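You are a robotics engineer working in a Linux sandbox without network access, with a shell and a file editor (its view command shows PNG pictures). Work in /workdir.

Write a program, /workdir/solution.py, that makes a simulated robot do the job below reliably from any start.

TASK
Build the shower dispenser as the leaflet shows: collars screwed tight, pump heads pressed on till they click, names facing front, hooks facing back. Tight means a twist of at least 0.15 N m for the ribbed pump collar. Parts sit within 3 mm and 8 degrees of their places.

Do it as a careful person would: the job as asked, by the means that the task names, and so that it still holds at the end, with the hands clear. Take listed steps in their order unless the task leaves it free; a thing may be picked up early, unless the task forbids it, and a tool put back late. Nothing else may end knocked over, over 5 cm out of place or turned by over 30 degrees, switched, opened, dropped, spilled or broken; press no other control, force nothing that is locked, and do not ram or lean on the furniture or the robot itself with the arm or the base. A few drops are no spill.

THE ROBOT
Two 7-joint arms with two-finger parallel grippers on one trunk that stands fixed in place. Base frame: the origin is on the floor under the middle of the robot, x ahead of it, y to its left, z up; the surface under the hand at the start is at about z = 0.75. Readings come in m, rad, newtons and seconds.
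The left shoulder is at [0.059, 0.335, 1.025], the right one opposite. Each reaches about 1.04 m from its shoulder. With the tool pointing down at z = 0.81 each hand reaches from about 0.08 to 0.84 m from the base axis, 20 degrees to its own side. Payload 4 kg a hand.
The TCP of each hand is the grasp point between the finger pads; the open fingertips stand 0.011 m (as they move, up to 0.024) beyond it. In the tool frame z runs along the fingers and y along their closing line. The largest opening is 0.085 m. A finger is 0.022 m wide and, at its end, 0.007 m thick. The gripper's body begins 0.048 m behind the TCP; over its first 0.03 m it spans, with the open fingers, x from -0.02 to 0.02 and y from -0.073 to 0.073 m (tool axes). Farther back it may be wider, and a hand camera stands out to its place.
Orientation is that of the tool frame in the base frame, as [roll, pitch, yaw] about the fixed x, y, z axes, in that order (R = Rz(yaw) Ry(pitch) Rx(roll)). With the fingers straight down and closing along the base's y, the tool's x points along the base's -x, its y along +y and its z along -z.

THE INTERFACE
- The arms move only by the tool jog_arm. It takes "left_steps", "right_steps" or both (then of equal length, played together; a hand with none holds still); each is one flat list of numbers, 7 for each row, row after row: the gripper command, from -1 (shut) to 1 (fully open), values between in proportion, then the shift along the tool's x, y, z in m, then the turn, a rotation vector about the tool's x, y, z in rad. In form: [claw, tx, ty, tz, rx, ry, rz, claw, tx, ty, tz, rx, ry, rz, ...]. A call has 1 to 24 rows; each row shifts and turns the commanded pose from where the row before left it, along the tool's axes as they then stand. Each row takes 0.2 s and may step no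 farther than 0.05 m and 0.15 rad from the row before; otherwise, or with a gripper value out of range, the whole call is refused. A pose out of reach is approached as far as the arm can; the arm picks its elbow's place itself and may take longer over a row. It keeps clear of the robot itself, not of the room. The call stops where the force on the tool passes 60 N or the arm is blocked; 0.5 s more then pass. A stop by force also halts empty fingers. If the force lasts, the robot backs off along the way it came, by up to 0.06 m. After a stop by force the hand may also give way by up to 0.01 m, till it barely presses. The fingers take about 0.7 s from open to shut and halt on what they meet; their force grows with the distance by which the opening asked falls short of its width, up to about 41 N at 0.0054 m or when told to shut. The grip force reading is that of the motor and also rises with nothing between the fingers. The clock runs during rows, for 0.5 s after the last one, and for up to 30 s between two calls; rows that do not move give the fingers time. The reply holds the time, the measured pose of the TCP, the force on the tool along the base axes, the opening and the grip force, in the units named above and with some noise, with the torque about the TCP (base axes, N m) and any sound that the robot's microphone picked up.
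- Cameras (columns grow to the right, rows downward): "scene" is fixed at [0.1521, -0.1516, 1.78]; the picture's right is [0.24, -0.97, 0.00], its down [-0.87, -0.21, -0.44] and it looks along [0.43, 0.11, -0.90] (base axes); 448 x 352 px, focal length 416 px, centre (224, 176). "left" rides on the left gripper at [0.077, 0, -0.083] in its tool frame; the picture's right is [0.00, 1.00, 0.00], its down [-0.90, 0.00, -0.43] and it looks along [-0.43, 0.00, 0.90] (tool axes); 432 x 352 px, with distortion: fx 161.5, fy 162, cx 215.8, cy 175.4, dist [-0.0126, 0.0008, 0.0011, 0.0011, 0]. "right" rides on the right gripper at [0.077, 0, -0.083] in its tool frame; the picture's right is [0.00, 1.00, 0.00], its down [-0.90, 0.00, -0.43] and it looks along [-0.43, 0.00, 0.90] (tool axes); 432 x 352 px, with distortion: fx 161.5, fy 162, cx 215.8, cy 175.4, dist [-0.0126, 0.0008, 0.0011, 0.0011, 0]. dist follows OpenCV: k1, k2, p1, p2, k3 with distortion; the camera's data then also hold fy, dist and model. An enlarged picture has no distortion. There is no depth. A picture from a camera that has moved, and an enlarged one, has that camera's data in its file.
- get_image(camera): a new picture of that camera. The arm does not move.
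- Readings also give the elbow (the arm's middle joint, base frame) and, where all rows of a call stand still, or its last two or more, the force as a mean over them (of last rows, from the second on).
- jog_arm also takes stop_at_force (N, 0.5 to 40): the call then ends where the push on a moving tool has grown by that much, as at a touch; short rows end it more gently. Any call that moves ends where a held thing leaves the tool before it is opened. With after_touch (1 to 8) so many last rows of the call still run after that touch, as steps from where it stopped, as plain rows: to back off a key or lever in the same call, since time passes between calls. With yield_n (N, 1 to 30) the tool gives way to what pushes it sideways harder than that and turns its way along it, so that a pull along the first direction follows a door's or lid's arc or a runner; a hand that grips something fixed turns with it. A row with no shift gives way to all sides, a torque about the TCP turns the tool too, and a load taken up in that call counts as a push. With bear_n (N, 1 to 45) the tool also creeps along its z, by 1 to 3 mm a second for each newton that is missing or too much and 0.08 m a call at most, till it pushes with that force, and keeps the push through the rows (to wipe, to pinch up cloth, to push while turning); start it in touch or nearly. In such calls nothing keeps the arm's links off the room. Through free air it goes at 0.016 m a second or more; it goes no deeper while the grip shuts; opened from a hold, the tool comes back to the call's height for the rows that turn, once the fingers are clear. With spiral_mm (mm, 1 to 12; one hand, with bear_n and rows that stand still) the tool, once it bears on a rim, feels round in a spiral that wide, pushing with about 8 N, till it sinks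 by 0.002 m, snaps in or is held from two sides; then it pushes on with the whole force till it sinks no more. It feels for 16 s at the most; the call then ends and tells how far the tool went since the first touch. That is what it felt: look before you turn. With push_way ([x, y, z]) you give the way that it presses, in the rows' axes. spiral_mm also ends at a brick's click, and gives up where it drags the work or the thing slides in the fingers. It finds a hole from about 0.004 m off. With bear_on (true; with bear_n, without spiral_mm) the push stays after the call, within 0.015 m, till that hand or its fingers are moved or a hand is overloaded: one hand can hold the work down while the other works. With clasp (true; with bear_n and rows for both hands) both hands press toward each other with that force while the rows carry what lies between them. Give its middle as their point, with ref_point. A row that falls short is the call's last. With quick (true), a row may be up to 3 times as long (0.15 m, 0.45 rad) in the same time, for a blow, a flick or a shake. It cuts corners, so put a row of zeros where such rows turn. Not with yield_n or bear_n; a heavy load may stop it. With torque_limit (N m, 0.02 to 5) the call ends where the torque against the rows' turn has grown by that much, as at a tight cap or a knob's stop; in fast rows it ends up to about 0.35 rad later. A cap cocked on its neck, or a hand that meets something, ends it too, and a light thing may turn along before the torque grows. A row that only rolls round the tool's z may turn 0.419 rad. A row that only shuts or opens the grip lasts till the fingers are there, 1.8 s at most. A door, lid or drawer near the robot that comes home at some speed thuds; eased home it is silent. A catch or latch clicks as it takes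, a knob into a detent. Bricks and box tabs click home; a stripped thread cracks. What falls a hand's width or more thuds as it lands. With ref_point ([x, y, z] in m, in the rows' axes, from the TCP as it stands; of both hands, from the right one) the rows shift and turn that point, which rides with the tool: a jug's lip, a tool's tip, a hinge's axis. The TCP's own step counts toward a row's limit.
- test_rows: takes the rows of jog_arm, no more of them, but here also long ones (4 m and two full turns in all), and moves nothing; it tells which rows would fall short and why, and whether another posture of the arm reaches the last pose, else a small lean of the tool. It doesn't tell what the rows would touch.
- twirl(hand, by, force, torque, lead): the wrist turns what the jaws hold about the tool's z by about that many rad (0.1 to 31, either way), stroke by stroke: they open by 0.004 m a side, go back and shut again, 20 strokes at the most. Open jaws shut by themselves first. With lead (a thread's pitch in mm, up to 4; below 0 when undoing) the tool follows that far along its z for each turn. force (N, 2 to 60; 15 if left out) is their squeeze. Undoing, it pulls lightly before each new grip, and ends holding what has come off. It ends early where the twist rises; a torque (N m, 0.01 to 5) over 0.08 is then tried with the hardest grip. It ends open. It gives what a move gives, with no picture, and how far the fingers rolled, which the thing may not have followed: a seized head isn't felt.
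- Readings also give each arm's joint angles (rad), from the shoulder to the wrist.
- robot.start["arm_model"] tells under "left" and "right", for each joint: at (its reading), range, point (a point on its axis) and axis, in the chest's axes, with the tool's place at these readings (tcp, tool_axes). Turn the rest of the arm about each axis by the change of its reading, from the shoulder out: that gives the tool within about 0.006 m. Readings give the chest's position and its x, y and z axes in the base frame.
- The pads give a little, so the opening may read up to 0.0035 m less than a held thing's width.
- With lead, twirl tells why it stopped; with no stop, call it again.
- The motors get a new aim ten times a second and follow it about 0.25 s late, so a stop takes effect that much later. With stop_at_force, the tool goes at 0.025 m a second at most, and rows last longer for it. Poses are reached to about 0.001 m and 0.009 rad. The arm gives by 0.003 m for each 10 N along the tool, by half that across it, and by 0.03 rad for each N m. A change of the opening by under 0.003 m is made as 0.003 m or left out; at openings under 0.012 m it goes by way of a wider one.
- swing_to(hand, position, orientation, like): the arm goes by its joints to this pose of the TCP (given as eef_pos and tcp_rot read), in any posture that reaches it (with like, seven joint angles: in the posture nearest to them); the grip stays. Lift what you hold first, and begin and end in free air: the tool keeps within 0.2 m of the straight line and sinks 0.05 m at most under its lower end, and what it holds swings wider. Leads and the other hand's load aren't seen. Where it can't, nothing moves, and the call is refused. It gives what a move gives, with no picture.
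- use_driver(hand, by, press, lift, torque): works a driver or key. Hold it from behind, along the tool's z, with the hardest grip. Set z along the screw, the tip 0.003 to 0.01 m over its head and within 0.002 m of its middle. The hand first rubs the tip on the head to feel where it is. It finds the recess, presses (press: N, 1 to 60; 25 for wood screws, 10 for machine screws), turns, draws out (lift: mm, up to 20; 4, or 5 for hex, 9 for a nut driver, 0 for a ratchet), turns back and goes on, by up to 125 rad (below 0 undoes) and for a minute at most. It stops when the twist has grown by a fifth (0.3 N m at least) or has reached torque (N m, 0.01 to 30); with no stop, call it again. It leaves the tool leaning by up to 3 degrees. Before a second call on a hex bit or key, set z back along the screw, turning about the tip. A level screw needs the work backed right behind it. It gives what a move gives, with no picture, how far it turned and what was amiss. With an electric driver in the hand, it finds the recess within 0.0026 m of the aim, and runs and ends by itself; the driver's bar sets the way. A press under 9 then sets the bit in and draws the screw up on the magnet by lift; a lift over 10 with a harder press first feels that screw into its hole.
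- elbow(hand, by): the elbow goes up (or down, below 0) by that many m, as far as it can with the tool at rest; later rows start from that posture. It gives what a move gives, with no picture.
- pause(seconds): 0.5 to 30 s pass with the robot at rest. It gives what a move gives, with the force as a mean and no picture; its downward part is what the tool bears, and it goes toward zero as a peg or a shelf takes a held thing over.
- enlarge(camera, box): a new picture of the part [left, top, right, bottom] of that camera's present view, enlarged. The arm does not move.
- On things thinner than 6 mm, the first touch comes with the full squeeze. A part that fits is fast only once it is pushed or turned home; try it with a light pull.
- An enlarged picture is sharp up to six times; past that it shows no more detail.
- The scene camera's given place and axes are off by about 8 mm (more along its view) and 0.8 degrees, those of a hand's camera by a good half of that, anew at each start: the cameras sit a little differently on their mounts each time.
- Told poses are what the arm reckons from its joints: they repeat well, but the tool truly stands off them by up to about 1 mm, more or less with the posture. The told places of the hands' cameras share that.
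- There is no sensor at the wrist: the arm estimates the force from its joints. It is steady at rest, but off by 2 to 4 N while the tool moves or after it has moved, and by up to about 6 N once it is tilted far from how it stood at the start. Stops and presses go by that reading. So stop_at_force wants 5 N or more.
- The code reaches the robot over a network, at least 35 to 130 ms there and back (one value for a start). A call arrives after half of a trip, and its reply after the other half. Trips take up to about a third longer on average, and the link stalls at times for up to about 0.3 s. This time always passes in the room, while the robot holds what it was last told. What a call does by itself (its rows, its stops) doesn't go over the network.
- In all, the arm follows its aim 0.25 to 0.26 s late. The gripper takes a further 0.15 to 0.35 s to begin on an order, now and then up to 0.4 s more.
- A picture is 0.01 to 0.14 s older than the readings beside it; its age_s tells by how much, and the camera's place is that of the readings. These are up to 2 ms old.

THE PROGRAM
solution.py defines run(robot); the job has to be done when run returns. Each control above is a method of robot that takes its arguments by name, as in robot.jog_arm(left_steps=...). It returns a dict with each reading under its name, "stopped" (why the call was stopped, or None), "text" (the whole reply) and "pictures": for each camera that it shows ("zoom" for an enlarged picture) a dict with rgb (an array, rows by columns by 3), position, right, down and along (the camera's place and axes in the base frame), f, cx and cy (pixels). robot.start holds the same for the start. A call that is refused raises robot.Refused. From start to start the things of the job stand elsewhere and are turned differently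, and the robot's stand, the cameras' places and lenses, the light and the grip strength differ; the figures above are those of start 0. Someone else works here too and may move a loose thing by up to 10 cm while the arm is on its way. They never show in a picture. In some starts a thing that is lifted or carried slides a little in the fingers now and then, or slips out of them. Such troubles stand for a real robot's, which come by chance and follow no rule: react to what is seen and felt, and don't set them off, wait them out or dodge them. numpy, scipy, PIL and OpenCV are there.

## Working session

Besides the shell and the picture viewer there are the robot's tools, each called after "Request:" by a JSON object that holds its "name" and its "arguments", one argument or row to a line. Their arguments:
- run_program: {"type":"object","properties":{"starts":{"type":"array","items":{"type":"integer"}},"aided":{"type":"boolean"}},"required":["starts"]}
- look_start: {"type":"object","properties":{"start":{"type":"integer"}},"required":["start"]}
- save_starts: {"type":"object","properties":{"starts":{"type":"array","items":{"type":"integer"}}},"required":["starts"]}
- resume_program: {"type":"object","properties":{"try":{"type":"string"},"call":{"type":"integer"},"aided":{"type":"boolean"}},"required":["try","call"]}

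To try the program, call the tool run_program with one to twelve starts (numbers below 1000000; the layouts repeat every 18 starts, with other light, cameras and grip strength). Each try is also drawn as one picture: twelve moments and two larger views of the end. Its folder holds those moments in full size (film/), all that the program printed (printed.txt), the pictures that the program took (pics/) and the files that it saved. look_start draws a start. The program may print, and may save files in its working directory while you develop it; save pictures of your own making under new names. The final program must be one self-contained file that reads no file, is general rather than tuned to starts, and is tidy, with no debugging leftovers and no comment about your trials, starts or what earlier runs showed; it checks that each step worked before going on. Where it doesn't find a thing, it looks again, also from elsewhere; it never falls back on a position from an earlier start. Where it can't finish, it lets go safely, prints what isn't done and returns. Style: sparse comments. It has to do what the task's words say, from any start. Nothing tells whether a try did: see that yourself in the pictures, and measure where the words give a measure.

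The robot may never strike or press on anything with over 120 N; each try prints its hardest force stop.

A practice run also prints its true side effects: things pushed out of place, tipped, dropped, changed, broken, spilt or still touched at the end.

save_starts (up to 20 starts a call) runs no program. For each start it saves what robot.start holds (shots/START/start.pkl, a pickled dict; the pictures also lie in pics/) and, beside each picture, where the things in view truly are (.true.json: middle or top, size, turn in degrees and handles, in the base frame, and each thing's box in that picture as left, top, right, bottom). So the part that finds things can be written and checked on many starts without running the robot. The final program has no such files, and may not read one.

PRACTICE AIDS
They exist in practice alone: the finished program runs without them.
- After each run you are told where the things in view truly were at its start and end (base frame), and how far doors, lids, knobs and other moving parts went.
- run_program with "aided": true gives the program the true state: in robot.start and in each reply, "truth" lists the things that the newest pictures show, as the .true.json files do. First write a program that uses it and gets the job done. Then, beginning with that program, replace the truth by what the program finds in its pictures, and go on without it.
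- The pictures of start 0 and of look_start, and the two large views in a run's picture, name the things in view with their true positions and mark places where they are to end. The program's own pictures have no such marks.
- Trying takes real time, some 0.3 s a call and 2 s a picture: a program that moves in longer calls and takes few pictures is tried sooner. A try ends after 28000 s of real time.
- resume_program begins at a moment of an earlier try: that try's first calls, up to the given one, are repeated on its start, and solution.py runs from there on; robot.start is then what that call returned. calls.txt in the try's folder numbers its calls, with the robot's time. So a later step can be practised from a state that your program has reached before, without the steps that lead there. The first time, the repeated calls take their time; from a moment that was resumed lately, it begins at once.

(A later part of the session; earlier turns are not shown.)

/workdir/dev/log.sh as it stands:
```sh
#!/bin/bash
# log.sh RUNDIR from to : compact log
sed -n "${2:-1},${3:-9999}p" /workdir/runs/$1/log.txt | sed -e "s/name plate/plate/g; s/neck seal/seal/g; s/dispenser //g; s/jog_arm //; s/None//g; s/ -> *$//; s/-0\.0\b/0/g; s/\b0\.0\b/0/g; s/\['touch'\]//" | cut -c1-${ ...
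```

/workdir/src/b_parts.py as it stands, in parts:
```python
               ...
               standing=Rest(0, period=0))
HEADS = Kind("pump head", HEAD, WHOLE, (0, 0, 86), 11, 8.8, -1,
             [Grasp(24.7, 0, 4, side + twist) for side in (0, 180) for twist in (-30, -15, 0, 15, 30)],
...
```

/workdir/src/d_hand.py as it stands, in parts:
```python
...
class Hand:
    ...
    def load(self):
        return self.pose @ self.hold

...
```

```bash
cd /workdir; for r in 43 38; do echo "== $r"; n=$(grep -n 'mount_part r pump head' runs/017_start$r/log.txt | head -1 | cut -d: -f1); dev/log.sh 017_start$r $n $((n+72)) 170 | sed -E 's/ +/ /g; s/pump head/head/g' | grep -v -e '\*put' -e '\*survey' -e '!! look_c' -e '!! put'; done
```

```text
== 43
558/113 *mount_part r head 1 t=1037
558/113 *pick r head[519.0 -214.8 760.5|0 0.1 -0.5]q0.67 t=1037
561/114 look_closely head[519.6 -214.4 760.6|0 0.1 0.2]q0.80
561/114 true-est head [ 0.7 0.5 -0.1] yaw -90.0 tilt 0
566/115 LIH head q0.73 [0.1 0 28.2|179.9 0 180.0] w24.8
566/115 true-est head [ 0.2 0.3 -0.1] yaw -90.0 tilt 0
569/116 base True q0.60 [540.5 -21.4 794.0|0 0 -1.8]
570/117 LIH head q0.69 [0.1 -0.3 28.2|179.9 0 -180.0] w24.8
570/117 true-est head [0.6 0.3 0.2] yaw -92.0 tilt 0
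570/117 seat [543.8 47.4 880.0|0 0 -1.8]
573/117 > 6 [543.8 47.9 915.5] w24.8 F [-3.0, 1.4, -0.4] 
573/117 lower_in over 7.3 off [-0.2 0.4]
574/117 > 14 [543.6 47.8 914.5] w24.8 F [-2.7, 1.9, -0.8] 
581/117 > 6 [544.4 47.2 930.2] w0.0 F [-3.0, 2.1, -0.3] 
582/117 > 40 [543.9 47.9 924.5] w0.0 F [-2.9, 0.4, 2.5] ['heard: snap', 'touch']
584/117 > 6 [545.1 47.5 924.5] w0.0 F [-3.1, 0.9, 0.1] 
585/117 press head[543.8 47.4 880.0|0 0 -1.8]q0.69 -> 0.0015
586/118 inspect head[542.8 47.4 880.1|-0.1 0 -1.9]q0.78 -> True
586/118 true-est head [0.6 0.2 0.4] yaw -92.0 tilt 0
586/118 *mount_part r head 0 t=1082
586/118 *pick r head[519.2 -294.8 760.3|0 0 0.7]q0.65 t=1082
589/119 look_closely head[519.8 -294.2 760.4|0.1 0 0.1]q0.79
589/119 true-est head [ 23.6 342.2 120.1] yaw -92.0 tilt 0
595/120 LIH head q0.74 [-0.5 -0.1 28.0|-179.8 0 -179.7] w24.8
595/120 true-est head [ 23.1 341.9 108.4] yaw -92.0 tilt 0
598/121 base True q0.71 [541.3 -21.0 794.0|0 0 -1.1]
599/122 LIH head q0.70 [-0.4 -0.1 28.1|-179.8 0 -179.6] w24.8
599/122 true-est head [ 2.1 83.1 -38.5] yaw -92.0 tilt 0
599/122 seat [542.2 -20.6 880.0|0 0 -1.1]
601/122 > 6 [542.4 -20. 915.5] w24.8 F [-0.4, -0.4, 0.5] 
601/122 lower_in over 7.4 off [0.6 0.4]
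602/122 > 14 [543.3 -19.3 915. ] w24.8 F [0.1, 0.1, 1.3] 
607/122 > 6 [542.3 -20.8 934. ] w0.0 F [-2.7, 0.7, 2.3] 
608/122 press head[542.2 -20.6 880.0|0 0 -1.1]q0.70 -> 0.0110
608/122 *pick r head[542.2 -20.6 891.0|0 0 -1.1]q0.70 t=1115
611/123 !! pick the head isn't where it was w36.7 [542.5 -20.7 949.7|-179.8 0 179.0]
612/123 *search r head [542.5 -20.7 949.7] 0.2200 t=1121
621/127 spot 8.6s (head[490.8 -55.9 759.5|0 0 -87.4]q0.00 head[510.0 69.6 760.0|0 0 -101.0]q0.00 head[498.0 -120.1 760.1|0 0 -95.6]q0.00 head[490.5
653/142 spot 21.6s (hook[664.0 -333.6 760.7|0.5 4.2 0.7]q0.64 hook[664.2 -254.0 761.0|-0.1 3.8 -0.8]q0.59 hook[536.0 78.8 760.2|1.2 0.5 -2.5]q0.50 hook[724.9 90.0 760.
653/142 spot 47.0s (head[520.0 -374.2 760.7|0 0.2 0]q0.64 head[440.6 -295.5 750.1|0 0 -19.8]q0.25 head[744.0 85.6 760.1|0 0 69.1]q0.00 head[733.7 3
653/142 *pick r head[520.0 -374.2 760.7|0 0.2 0]q0.64 t=1185
656/143 !! pick the head isn't where it was w36.7 [520.2 -373.5 819.9|179.8 -0.1 -180.0]
657/143 *search r head [ 520.2 -373.5 819.9] 0.2350 t=1223
666/147 spot 8.4s (head[595.0 -417.1 760.6|0 0 16.7]q0.64 head[439.2 -371.6 750.0|0 0 -56.8]q0.33 head[599.2 -417.0 750.2|0 0 137.6]q0.29 head[442.
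696/162 spot 20.7s (hook[357.5 -114.9 761.1|3.0 3.4 90.0]q0.63 hook[664.0 -333.6 761.2|0.4 4.1 0.7]q0.61 hook[664.1 -253.7 761.3|0 3.8 -1.1]q0.61 hook[535.9 78.8 760.1
696/162 spot 46.3s (head[595.3 -417.2 760.4|0 0.1 16.2]q0.63 head[747.8 52.8 760.0|0 0 -144.6]q0.00 head[497.8 -121.4 760.1|0 0 -97.0]q0.00 head[72
696/162 *pick r head[595.3 -417.2 760.4|0 0.1 16.2]q0.63 t=1284
699/163 look_closely head[595.4 -417.6 760.5|0 0 16.9]q0.73
699/163 true-est head [-52.5 469.2 120. ] yaw -92.0 tilt 0
705/164 LIH head q0.65 [1.0 -0.2 28.5|180.0 0.1 149.7] w24.8
705/164 true-est head [-51.5 469.5 108.6] yaw -92.0 tilt 0
708/165 base True q0.76 [541.8 -21.2 794.0|0 0 -1.2]
709/166 LIH head q0.55 [0.4 -0.5 28.3|180.0 0.2 149.7] w24.8
709/166 true-est head [ 0.4 82.4 -37.8] yaw -92.0 tilt 0
709/166 seat [542.7 -20.8 880.0|0 0 -1.2]
715/166 > 6 [544.5 -20.2 927.8] w24.8 F [-2.0, 0.5, 2.5] 
716/167 LIH head q0.33 [-3.1 -1.0 38.0|166.9 21.3 147.3] w24.8
716/167 true-est head [-1. 68.9 -3.8] yaw -92.0 tilt 0
719/167 > 6 [541.4 -17.5 929.4] w24.8 F [-1.0, 0.5, 0.9] 
722/167 > 6 [540.9 -17.5 930.9] w24.8 F [-1.5, 0.3, -0.3] 
725/167 lower_in over -4.2 off [-0.3 0.2]
731/167 press head[542.7 -20.8 880.0|0 0 -1.2]q0.33 -> -0.0050
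732/167 *search r head [542.1 -20.3 943.6] 0.2500 t=1366
== 38
634/142 *mount_part r head 1 t=1215
634/142 *pick r head[519.6 -264.6 760.1|0 0 -0.5]q0.72 t=1215
637/143 look_closely head[520.1 -264.4 760.5|0 0 0.2]q0.79
637/143 true-est head [-0.7 0.5 -0. ] yaw -90.0 tilt 0
643/144 LIH head q0.76 [0.1 0.2 28.3|179.5 0.1 179.5] w24.8
643/144 true-est head [ 0.2 -0.1 0.3] yaw -90.0 tilt 0
646/145 base True q0.71 [543.9 -72.9 793.9|0 0 -0.3]
647/146 LIH head q0.74 [0 -0.2 28.3|179.5 0.1 179.5] w24.8
647/146 true-est head [-0.8 0.4 0.5] yaw -91.0 tilt 1
647/146 seat [544.6 -4.1 879.9|0 0 -0.3]
650/146 > 6 [544.5 -4.6 916.2] w24.8 F [-0.3, 1.3, 1.0] 
650/146 lower_in over 8.0 off [-0.2 -0.1]
651/146 > 14 [544.8 -3.4 915.6] w24.8 F [-0.6, 1.6, 1.4] 
659/146 press head[544.6 -4.1 879.9|0 0 -0.3]q0.74 -> -0.0052
660/146 *search r head [545.1 -3.1 943.4] 0.2050 t=1256
669/150 spot 9.3s (head[428.0 -46.4 749.8|0 0 -117.0]q0.42 head[534.0 106.8 759.9|0 0 -166.0]q0.24 head[532.5 108.8 750.1|0 0 7.0]q0.20 head[495.1 
704/165 spot 23.5s (hook[664.3 -383.8 761.1|0.3 4.1 0.9]q0.67 hook[664.5 -303.9 760.8|-0.1 3.7 -0.7]q0.60 hook[565.9 25.1 760.8|0.1 3.1 179.2]q0.31 hook[368.4 -631.5 7
704/165 spot 50.8s (head[520.3 -344.4 760.7|0 0 0.6]q0.63 head[520.3 -424.3 760.8|0 0.1 -0.3]q0.61 head[427.9 -46.0 749.7|0 0 -105.8]q0.42 head[739
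704/165 *pick r head[427.9 -46.0 749.7|0 0 -105.8]q0.42 t=1328
707/166 look_closely head[427.6 -46.5 749.3|0.1 0 -108.8]q0.42
707/166 true-est head [ 0.4 0.8 11.1] yaw -17.0 tilt 180
709/166 > 6 [427.9 -46.8 782.4] w37.2 F [-0.5, 1.5, 0.9] 
711/166 !! pick the head isn't gripped w36.7 [427.8 -46.4 813.6|-179.9 0.2 -138.9]
712/166 *search r head [427.8 -46.4 813.6] 0.2200 t=1370
721/170 spot 10.3s (head[428.0 -46.1 750.2|0 0.1 -106.2]q0.46 head[513.7 17.1 759.9|0 0 -96.1]q0.00 head[506.2 -173.7 759.9|0 0 -96.9]q0.00 head[55
756/185 spot 22.4s (hook[664.3 -383.5 761.3|0.4 4.1 0.6]q0.64 hook[664.6 -303.8 761.3|0 3.7 -0.7]q0.62 hook[367.3 -638.8 760.7|-0.8 3.8 -3.6]q0.34 hook[566.7 25.0 760.
756/185 spot 47.4s (head[520.4 -344.5 760.6|0 0.1 0.4]q0.64 head[520.4 -424.4 760.9|0 0.1 0]q0.61 head[428.1 -46.1 749.4|0 0 -105.6]q0.45 head[438.
756/185 *pick r head[428.1 -46.1 749.4|0 0 -105.6]q0.35 t=1444
759/186 look_closely head[427.6 -46.5 749.1|0 0.1 -108.8]q0.44
759/186 true-est head [ 0.4 0.7 11.4] yaw -17.0 tilt 180
761/186 > 6 [428.3 -47. 782.5] w36.7 F [-0.4, 0.9, 0] 
763/186 !! pick the head isn't gripped w36.7 [428.4 -46.7 813.5|179.9 -0.1 -138.7]
764/186 *search r head [428.4 -46.7 813.5] 0.2350 t=1486
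773/190 spot 10.2s (head[428.0 -46.1 750.2|0 0.1 -106.0]q0.48 head[514.6 17.0 759.9|0 0 -93.9]q0.00 head[505.4 -172.8 759.9|0 0 -100.4]q0.00 head[5
805/205 spot 22.3s (hook[664.3 -383.7 761.1|0.3 4.2 0.5]q0.63 hook[664.4 -304.1 761.1|-0.1 3.8 -0.7]q0.61 hook[537.9 24.5 760.1|-0.7 0.1 -0.5]q0.55 hook[359.6 -612.3 7
805/205 spot 49.4s (head[520.4 -344.5 760.6|0 0 0.3]q0.64 head[520.4 -424.4 760.9|0 0.1 0.1]q0.62 head[428.1 -46.0 749.6|0 0 -105.6]q0.45 head[745.
805/205 *pick r head[520.4 -344.5 760.6|0 0 0.3]q0.64 t=1556
808/206 look_closely head[519.9 -344.3 760.6|0 0 0.1]q0.78
808/206 true-est head [-75.6 310.4 -0.1] yaw -17.0 tilt 180
814/207 LIH head q0.75 [0 0 28.5|179.8 -0.1 179.5] w24.8
814/207 true-est head [-76.4 310.2 -11.6] yaw -17.0 tilt 180
817/208 base True q0.73 [543.7 -73.1 793.9|0 0 -0.3]
818/209 LIH head q0.73 [0 0 28.6|179.8 -0.2 179.4] w24.8
818/209 true-est head [-101.2 -15.3 -159. ] yaw -17.0 tilt 180
818/209 seat [544.9 -4.0 879.9|0 0 -0.3]
821/209 > 6 [544.6 -3.9 915.7] w24.8 F [-0.1, 1.3, 0.3] 
821/209 lower_in over 7.2 off [-0.2 0.2]
822/209 > 14 [544.8 -3.3 913.3] w24.8 F [0.4, 1.4, -1.0] 
827/209 > 6 [546.7 -3.9 928.2] w0.0 F [0.3, 2.1, 0.2] 
828/209 > 40 [547.5 -3.4 924. ] w0.0 F [0.2, 0.8, 1.2] ['heard: snap', 'touch']
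830/209 > 6 [544.5 -4.1 924.1] w0.0 F [1.3, 0.7, -0.4] 
831/209 press head[544.9 -4.0 879.9|0 0 -0.3]q0.73 -> 0.0012
832/210 inspect head[544.4 -4.5 880.0|-0.2 0 -0.4]q0.76 -> True
832/210 true-est head [-100. -29.7 -119.5] yaw -17.0 tilt 180
832/210 *mount_part r head 0 t=1631
832/210 *pick r head[520.4 -424.4 760.9|0 0.1 0.1]q0.62 t=1631
837/211 look_closely head[520.0 -424.2 760.8|0 0.1 0.1]q0.76
837/211 true-est head [-75.7 390.2 -0.4] yaw -17.0 tilt 180
843/212 LIH head q0.66 [-0.4 -0.1 28.0|-179.7 -0.1 164.8] w23.9
843/212 true-est head [-76.3 390.6 -12.7] yaw -17.0 tilt 180
846/213 base True q0.69 [543.6 -72.8 793.9|0 0 -0.4]
847/214 LIH head q0.66 [-0.6 0.1 28.0|-179.8 -0.1 164.7] w23.9
847/214 true-est head [-102.6 52.6 -157.9] yaw -17.0 tilt 180
```

```bash
cd /workdir; for r in 40 42 43 44 45 48 49 54; do echo "== $r"; n=$(grep -n 'mount_part r pump head' runs/016_start$r/log.txt | head -1 | cut -d: -f1); sed -n "$n,\$p" runs/016_start$r/log.txt | awk '/mount_part r hook/{exit} {print}' | grep -E 'aim_at|> jog_arm|inspect|press' | sed -E 's/^[0-9\/]+ +//; s/aim_at.*-> \(\[[^]]*\] \[([^|]*)\|.*/\nseat \1/; s/> jog_arm ([0-9]*) +\[([^]]*)\] w[0-9.]+ F \[[^]]*\]/\1N[\2]/; s/inspect.*q([0-9.]+) .*-> /q\1 /; s/press.*->/press/; s/\[?.touch.\]//; s/\[.heard: //; s/ +/ /g' | tr '\n' ' ' | sed 's/ seat/\n seat/g' | cut -c1-260; echo; done; for r in 39 44; do echo "== 017 $r"; n=$(grep -n 'mount_part r pump head' runs/017_start$r/log.txt | head -1 | cut -d: -f1); dev/log.sh 017_start$r $n 9999 200 | awk '/mount_part r hook/{exit} {print}'| grep -E 'seat|> [0-9]|press|lower_in' | sed -E 's/^[0-9\/]+ +//; s/ w[0-9.]+ F \[[^]]*\]//; s/press.*->/press/; s/ +/ /g' | tr '\n' ' ' | sed 's/seat/\n seat/g'; done
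```

```text
== 40

 seat 544.9 95.6 880.2 6N[545.1 95.5 916.6]  30N[545.3 95.6 908.9] snap',  q0.75 True 
 seat 545.4 27.8 880.2 6N[546. 27.7 915.7]  30N[546.2 28. 908.5] snap',  q0.71 True 
 seat 548.3 -40.8 880.2 6N[548.6 -40.7 918.6]  30N[557.9 -40.1 908.7]  q0.19 False 40N[548.1 -39.3 924.7] snap'] press 0.0015 

== 42

 seat 543.0 -56.0 880.1 6N[542.5 -55.3 915. ]  30N[543.3 -55.7 908.3] snap',  q0.73 True 
 seat 544.7 -124.0 880.1 6N[ 545.2 -123.1 913.9]  30N[ 547.5 -122.5 909.5]  q0.43 True 40N[ 546. -123.9 921.6] snap',  press -0.0015 
 seat 551.9 -191.5 880.1 6N[ 552.5 -191.3 917.7]  30N[ 561.8 -193. 903.2]  q0.17 False 40N[ 557. -193. 931.9]  press 0.0088 

== 43

 seat 546.0 44.5 880.4 6N[546.8 44.7 915.5]  30N[546.8 44.8 908.5] snap',  q0.74 True 
 seat 546.5 -23.5 880.4 6N[546. -23.4 916.1]  30N[548.2 -22.4 908.2] snap',  q0.58 True 
 seat 546.7 -91.6 880.4 6N[547.6 -91.2 915.3]  30N[547.9 -91.2 908.4] snap',  q0.67 True 

== 44

 seat 542.9 -55.8 879.6 6N[542.9 -55.3 915.2]  30N[547.3 -54.3 910.1]  40N[549.4 -53.5 899.3] [] q0.25 False 40N[542.7 -55. 924. ] snap'] press 0.0014 
 seat 548.2 -124.4 879.6 6N[ 547.8 -123.5 918.3]  30N[ 556.4 -122.5 908.3]  q0.27 False 40N[ 550.8 -123.9 925.5] snap',  press 0.0029 
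 seat 547.2 -191.2 879.6 6N[ 547.3 -191.9 914.7]  30N[ 548.3 -191.6 908.5] snap',  q0.76 True 

== 45

 seat 543.3 43.8 880.5 6N[542.5 44.1 916.8]  30N[544.8 44.7 909.4] snap',  q0.62 True 
 seat 543.4 -24.3 880.5 6N[544.1 -23.6 916. ]  30N[545.3 -23.4 908.6] snap',  q0.56 True 
 seat 543.4 -92.3 880.5 6N[543.7 -92.5 915.6]  30N[545.2 -92. 909.7] snap',  q0.74 True 

== 48

 seat 543.7 144.9 880.2 6N[543.9 146.6 915.7]  30N[544.3 147.1 909.5] snap',  q0.70 True 
 seat 542.8 76.9 880.2 6N[542.4 78.4 915.7]  30N[543.4 78.4 908.3] snap',  q0.59 True 
 seat 541.9 9.4 880.2 6N[542.8 9.5 917.2]  30N[542.6 9.7 910.1] snap',  q0.75 True 

== 49

 seat 543.9 94.5 880.1 6N[544.1 94.8 916.2]  30N[544.9 94.5 907.9] snap',  q0.59 True 
 seat 544.1 26.5 880.1 6N[544.1 26.7 915.7]  30N[547.8 27.2 911.7]  40N[549.7 28.9 901.4] [] q0.23 False 40N[542.9 28.1 924.6] snap'] press 0.0015 
 seat 544.2 -41.4 880.1 6N[544.7 -41.2 915.4]  30N[545. -40.7 908.7] snap',  q0.74 True 

== 54

 seat 543.2 -56.3 880.3 6N[543.2 -56. 915.5]  30N[543.9 -55.2 908.9] snap',  q0.65 True 
 seat 543.1 -124.1 880.3 6N[ 542.4 -123.8 916.2]  30N[ 544.4 -123.7 908.3] snap',  q0.50 True 
 seat 542.6 -192.0 880.3 6N[ 543.9 -191.1 916.2]  30N[ 544.3 -191.4 910.1] snap',  q0.72 True 

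== 017 39

 seat [545.6 95.7 880.0|0 0 0.2] > 6 [545.9 95.7 915.1]  lower_in over 6.8 off [0.3 0.3] > 14 [546.1 96. 912.9]  > 6 [547.1 96.2 928.6]  > 40 [547.4 96. 924.7] ['heard: snap', 'touch'] > 6 [545.6 95.9 924.4]  press 0.0014 
 seat [545.6 27.9 880.0|0 0 0.1] > 6 [546. 27.8 915.8]  lower_in over 7.4 off [ 0.2 -0.2] > 14 [545.9 28.3 915. ]  > 6 [545.6 28.7 930.9]  > 40 [545.3 28.8 924.7] ['heard: snap', 'touch'] > 6 [546.7 28.1 924.6]  > 6 [545.9 28. 924.5]  press 0.0015 
 seat [546.3 -40.1 880.0|0 0 0.2] > 6 [546.4 -39.9 915.6]  lower_in over 7.5 off [0.2 0.2] > 14 [547.1 -40. 914.5]  > 6 [547.4 -39.1 931. ]  > 40 [546.8 -39. 924.6] ['heard: snap', 'touch'] > 6 [546.7 -40.1 924.8]  > 6 [546.3 -39.5 924.4]  press 0.0014 == 017 44

 seat [545.2 -55.6 879.6|0 0 -0.1] > 6 [545.7 -55.1 915.9]  lower_in over 7.9 off [0.8 0.4] > 14 [545.8 -54.8 914.5]  > 6 [544.8 -55.9 929.9]  > 40 [545.8 -55.4 923.5] ['heard: snap', 'touch'] > 6 [546.3 -55.3 923.7]  press 0.0011 
 seat [545.6 -122.7 879.6|0 0 -0.2] > 6 [ 545.3 -123.1 915. ]  lower_in over 7.2 off [-0.4 -0.3] > 14 [ 545.8 -122.5 912.9]  > 6 [ 547.3 -122.3 928.2]  > 40 [ 547. -121.9 923.5] ['heard: snap', 'touch'] > 6 [ 545.6 -122.6 923.9]  press 0.0013 
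 seat [544.0 -190.3 879.6|0 0 -0.1] > 6 [ 543.9 -190.2 915.4]  lower_in over 7.1 off [-0.5 0.5] > 14 [ 544.6 -190. 912.9]  > 6 [ 545.6 -190.1 927.2]  > 40 [ 545.2 -189.4 923.8] ['heard: snap', 'touch'] > 6 [ 543.7 -191.4 923.9]  press 0.0013 
```

```bash
cd /workdir; for r in 38 39 43 44; do echo "== $r"; grep -E "T-?[0-9]\.[0-9]+ yaw|screw over|lower_in over|mount_part r" runs/017_start$r/log.txt | awk '/mount_part r collar/{p=1} /mount_part r pump head/{p=0} p' | sed -E "s/.*\[ *[-0-9.]+ +[-0-9.]+ +([0-9.]+)\] w.*\['(STOP)?', 'T([-0-9.]+) yaw([-0-9]+)'(.*)\]/\2\3@\4\5/; s/.*screw over/end/; s/.*lower_in over ([-0-9.]+).*/in\1/; s/.*mount_part r collar ([-0-9]+).*/col\1/" | tr '\n' ' ' | sed 's/col/\ncol/g' | cut -c1-420; echo; python3 - <<EOF
import pickle
T=pickle.load(open('/workdir/runs/017_start$r/log.pkl','rb'))['truth']
last={}
for t in T:
    for x in (t['things'] if isinstance(t,dict) else t or []):
        if 'collar' in x['name'] and x['centre'][2]>.84: last[round(x['centre'][1]/.068*1.0+.37)]=(x['centre'],x['yaw'])
print(last)
EOF
done; grep -E "base (True|False)" runs/017_start44/log.txt | tail -9 | cut -c1-80
```

```text
== 38

col1 in8.6 0.13@-57 0.00@-88 0.13@-57 -0.06@-88 -0.12@-57 -0.06@-88 STOP-0.11@65 0.40@62 0.40@58 0.52@54 494/128    > jog_arm  [543.3  -4.4 867. ] w31.5 F [-5.0, -4.8, 15.1] ['', 'T0.74 yaw50'] end -2.8 
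col0 in13.0 0.02@-57 537/138    > jog_arm  [543.3 -74.  876. ] w31.3 F [-5.4, 0.6, 15.4] ['', 'T0.13 yaw-98'] 0.12@-57 0.06@-98 STOP0.09@38 0.12@34 0.05@30 0.05@26 0.10@21 -0.01@-82 STOP-0.12@84 0.23@80 0.53@77 567/138    > jog_arm  [543.6 -72.4 870. ] w32.8 F [-6.0, -1.5, 12.2] ['', 'T0.41 yaw72'] 0.37@68 0.34@63 0.18@59 0.18@54 STOP-0.04@45 0.26@42 0.63@38 0.60@34 0.44@29 end -5.9 
col-1 in12.6 0.02@-57 0.01@-109 0.05@-57 0.09@-108 -0.02@-57 0.01@-109 STOP-0.15@141 0.24@138 0.38@134 0.36@129 0.32@125 0.21@120 0.22@116 0.19@112 0.61@108 0.72@104 630/142    > jog_arm  [ 544.3 -142.3  865. ] w31.5 F [-4.2, -3.2, 14.7] ['', 'T0.89 yaw100'] end -5.5 

{0: ([0.544, -0.005, 0.853], 71.0)}
== 39

col1 in8.1 371/107    > jog_arm  [542.1  94.1 877. ] w32.4 F [-6.0, -0.5, 14.3] ['', 'T-0.03 yaw-57'] 0.10@-57 0.03@-57 STOP-0.24@-13 0.25@-17 0.29@-21 0.32@-26 0.17@-30 0.20@-34 STOP-0.05@-37 0.51@-40 0.70@-44 0.55@-49 end -3.8 
col0 in11.9 -0.02@-57 0.08@-88 -0.10@-57 0.05@-88 0.08@-57 0.16@-88 STOP0.06@80 0.10@76 0.17@72 0.32@67 0.37@63 452/111    > jog_arm  [544.1  28.5 868. ] w31.2 F [-5.0, -3.8, 15.6] ['', 'T0.48 yaw59'] 0.58@55 0.66@51 end -2.4 
col-1 in8.2 -0.01@-57 0.00@-98 0.09@-57 0.12@-98 501/116    > jog_arm  [544.8 -39.8 870. ] w32.8 F [-4.9, -1.7, 15.5] ['', 'T0.10 yaw-57'] 0.08@-98 STOP-0.09@107 0.15@104 511/116    > jog_arm  [544.4 -40.3 868. ] w31.6 F [-6.1, -2.3, 14.9] ['', 'T0.31 yaw100'] 0.47@96 0.61@92 0.74@88 end -2.6 

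{2: ([0.544, 0.095, 0.853], 117.0)}
== 43

col1 in8.5 STOP0.18@-33 0.22@-38 0.24@-42 0.14@-46 0.10@-50 -0.19@-82 0.13@-57 0.04@-78 STOP0.08@115 0.14@111 413/105    > jog_arm  [543.3  43.6 872. ] w32.8 F [-6.3, -3.3, 14.6] ['', 'T0.21 yaw107'] 414/105    > jog_arm  [543.3  43.6 872. ] w32.8 F [-7.3, -4.1, 14.7] ['', 'T0.01 yaw102'] 415/105    > jog_arm  [543.2  43.6 872. ] w32.8 F [-6.5, -3.1, 13.8] ['', 'T-0.15 yaw98'] STOP0.16@74 0.18@70 0.15@66 0.10@61 0.06
col0 in7.5 0.01@-57 0.17@-88 -0.04@-57 0.03@-88 STOP-0.01@157 479/109    > jog_arm  [542.6 -22.4 870. ] w31.6 F [-7.4, -4.4, 17.2] ['', 'T0.00 yaw153'] 0.00@148 0.03@144 -0.09@140 STOP-0.04@18 -0.05@14 0.03@9 0.03@5 0.07@1 0.05@-82 STOP0.15@114 0.07@110 -0.08@105 -0.01@101 0.02@97 STOP-0.19@67 0.31@64 0.50@60 0.46@56 0.74@52 end -3.7 
col-1 in8.1 0.05@-57 -0.01@-98 0.02@-57 -0.05@-98 0.01@-57 0.08@-98 STOP-0.14@104 0.23@100 551/113    > jog_arm  [541.4 -89.8 866. ] w31.3 F [-5.1, -4.6, 15.5] ['', 'T0.39 yaw96'] 0.50@92 0.63@88 0.79@84 end -1.8 

{1: ([0.544, 0.047, 0.853], 69.0)}
== 44

col1 in12.3 0.20@-57 475/139    > jog_arm  [542.1 -56.7 876. ] w31.1 F [-1.3, -3.0, 13.9] ['', 'T0.10 yaw-88'] 0.10@-57 0.16@-88 STOP0.13@172 491/139    > jog_arm  [542.6 -56.3 873. ] w31.7 F [-3.0, -2.6, 16.6] ['', 'T0.01 yaw168'] 492/139    > jog_arm  [542.8 -56.1 873. ] w31.7 F [-3.6, -3.1, 16.4] ['', 'T0.12 yaw164'] 493/139    > jog_arm  [542.8 -56.1 873. ] w31.7 F [-3.4, -2.2, 13.9] ['', 'T0.21 yaw160'] 0.14@155
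col0 in12.9 0.20@-57 0.04@-98 STOP0.06@105 0.19@101 0.02@97 0.18@93 567/148    > jog_arm  [ 543.9 -124.9  874. ] w32.8 F [-4.8, -2.9, 14.4] ['', 'T0.26 yaw88'] 568/148    > jog_arm  [ 543.7 -124.9  874. ] w32.8 F [-6.1, -2.0, 15.5] ['', 'T0.15 yaw84'] 0.30@80 0.33@75 0.11@71 0.19@67 0.23@-77 574/148    > jog_arm  [ 544.7 -121.9  872. ] w32.8 F [-3.6, 3.2, 14.6] ['', 'T0.33 yaw-108'] 0.22@-57 0.38@-98 STOP0.03@108 0.2
col-1 in8.3 0.16@-57 0.16@-108 0.20@-57 0.20@-109 STOP0.19@107 0.15@103 0.09@99 0.11@95 0.15@91 0.20@-85 0.27@-115 STOP-0.08@149 0.51@146 0.67@142 1.01@138 end 0.8 

{0: ([0.547, -0.055, 0.853], 79.0)}
448/133    base True q0.75 [541.0 -125.0 793.6|-0.0 0.0 -0.1]
469/138    base True q0.77 [541.2 -125.3 793.6|-0.0 0.0 -0.1]
550/147    base True q0.78 [541.9 -124.5 793.6|-0.0 0.0 -0.2]
608/151    base True q0.60 [542.0 -123.1 793.6|-0.0 0.0 0.5]
660/155    base True q0.56 [542.4 -123.5 793.6|-0.0 0.0 -0.1]
688/160    base True q0.55 [542.5 -122.9 793.6|-0.0 0.0 -0.2]
713/165    base True q0.55 [542.8 -122.9 793.6|-0.0 0.0 -0.1]
741/170    base True q0.63 [546.2 -124.9 793.6|-0.0 0.0 -0.1]
762/175    base True q0.74 [546.3 -124.3 793.6|-0.0 0.0 -0.2]
```

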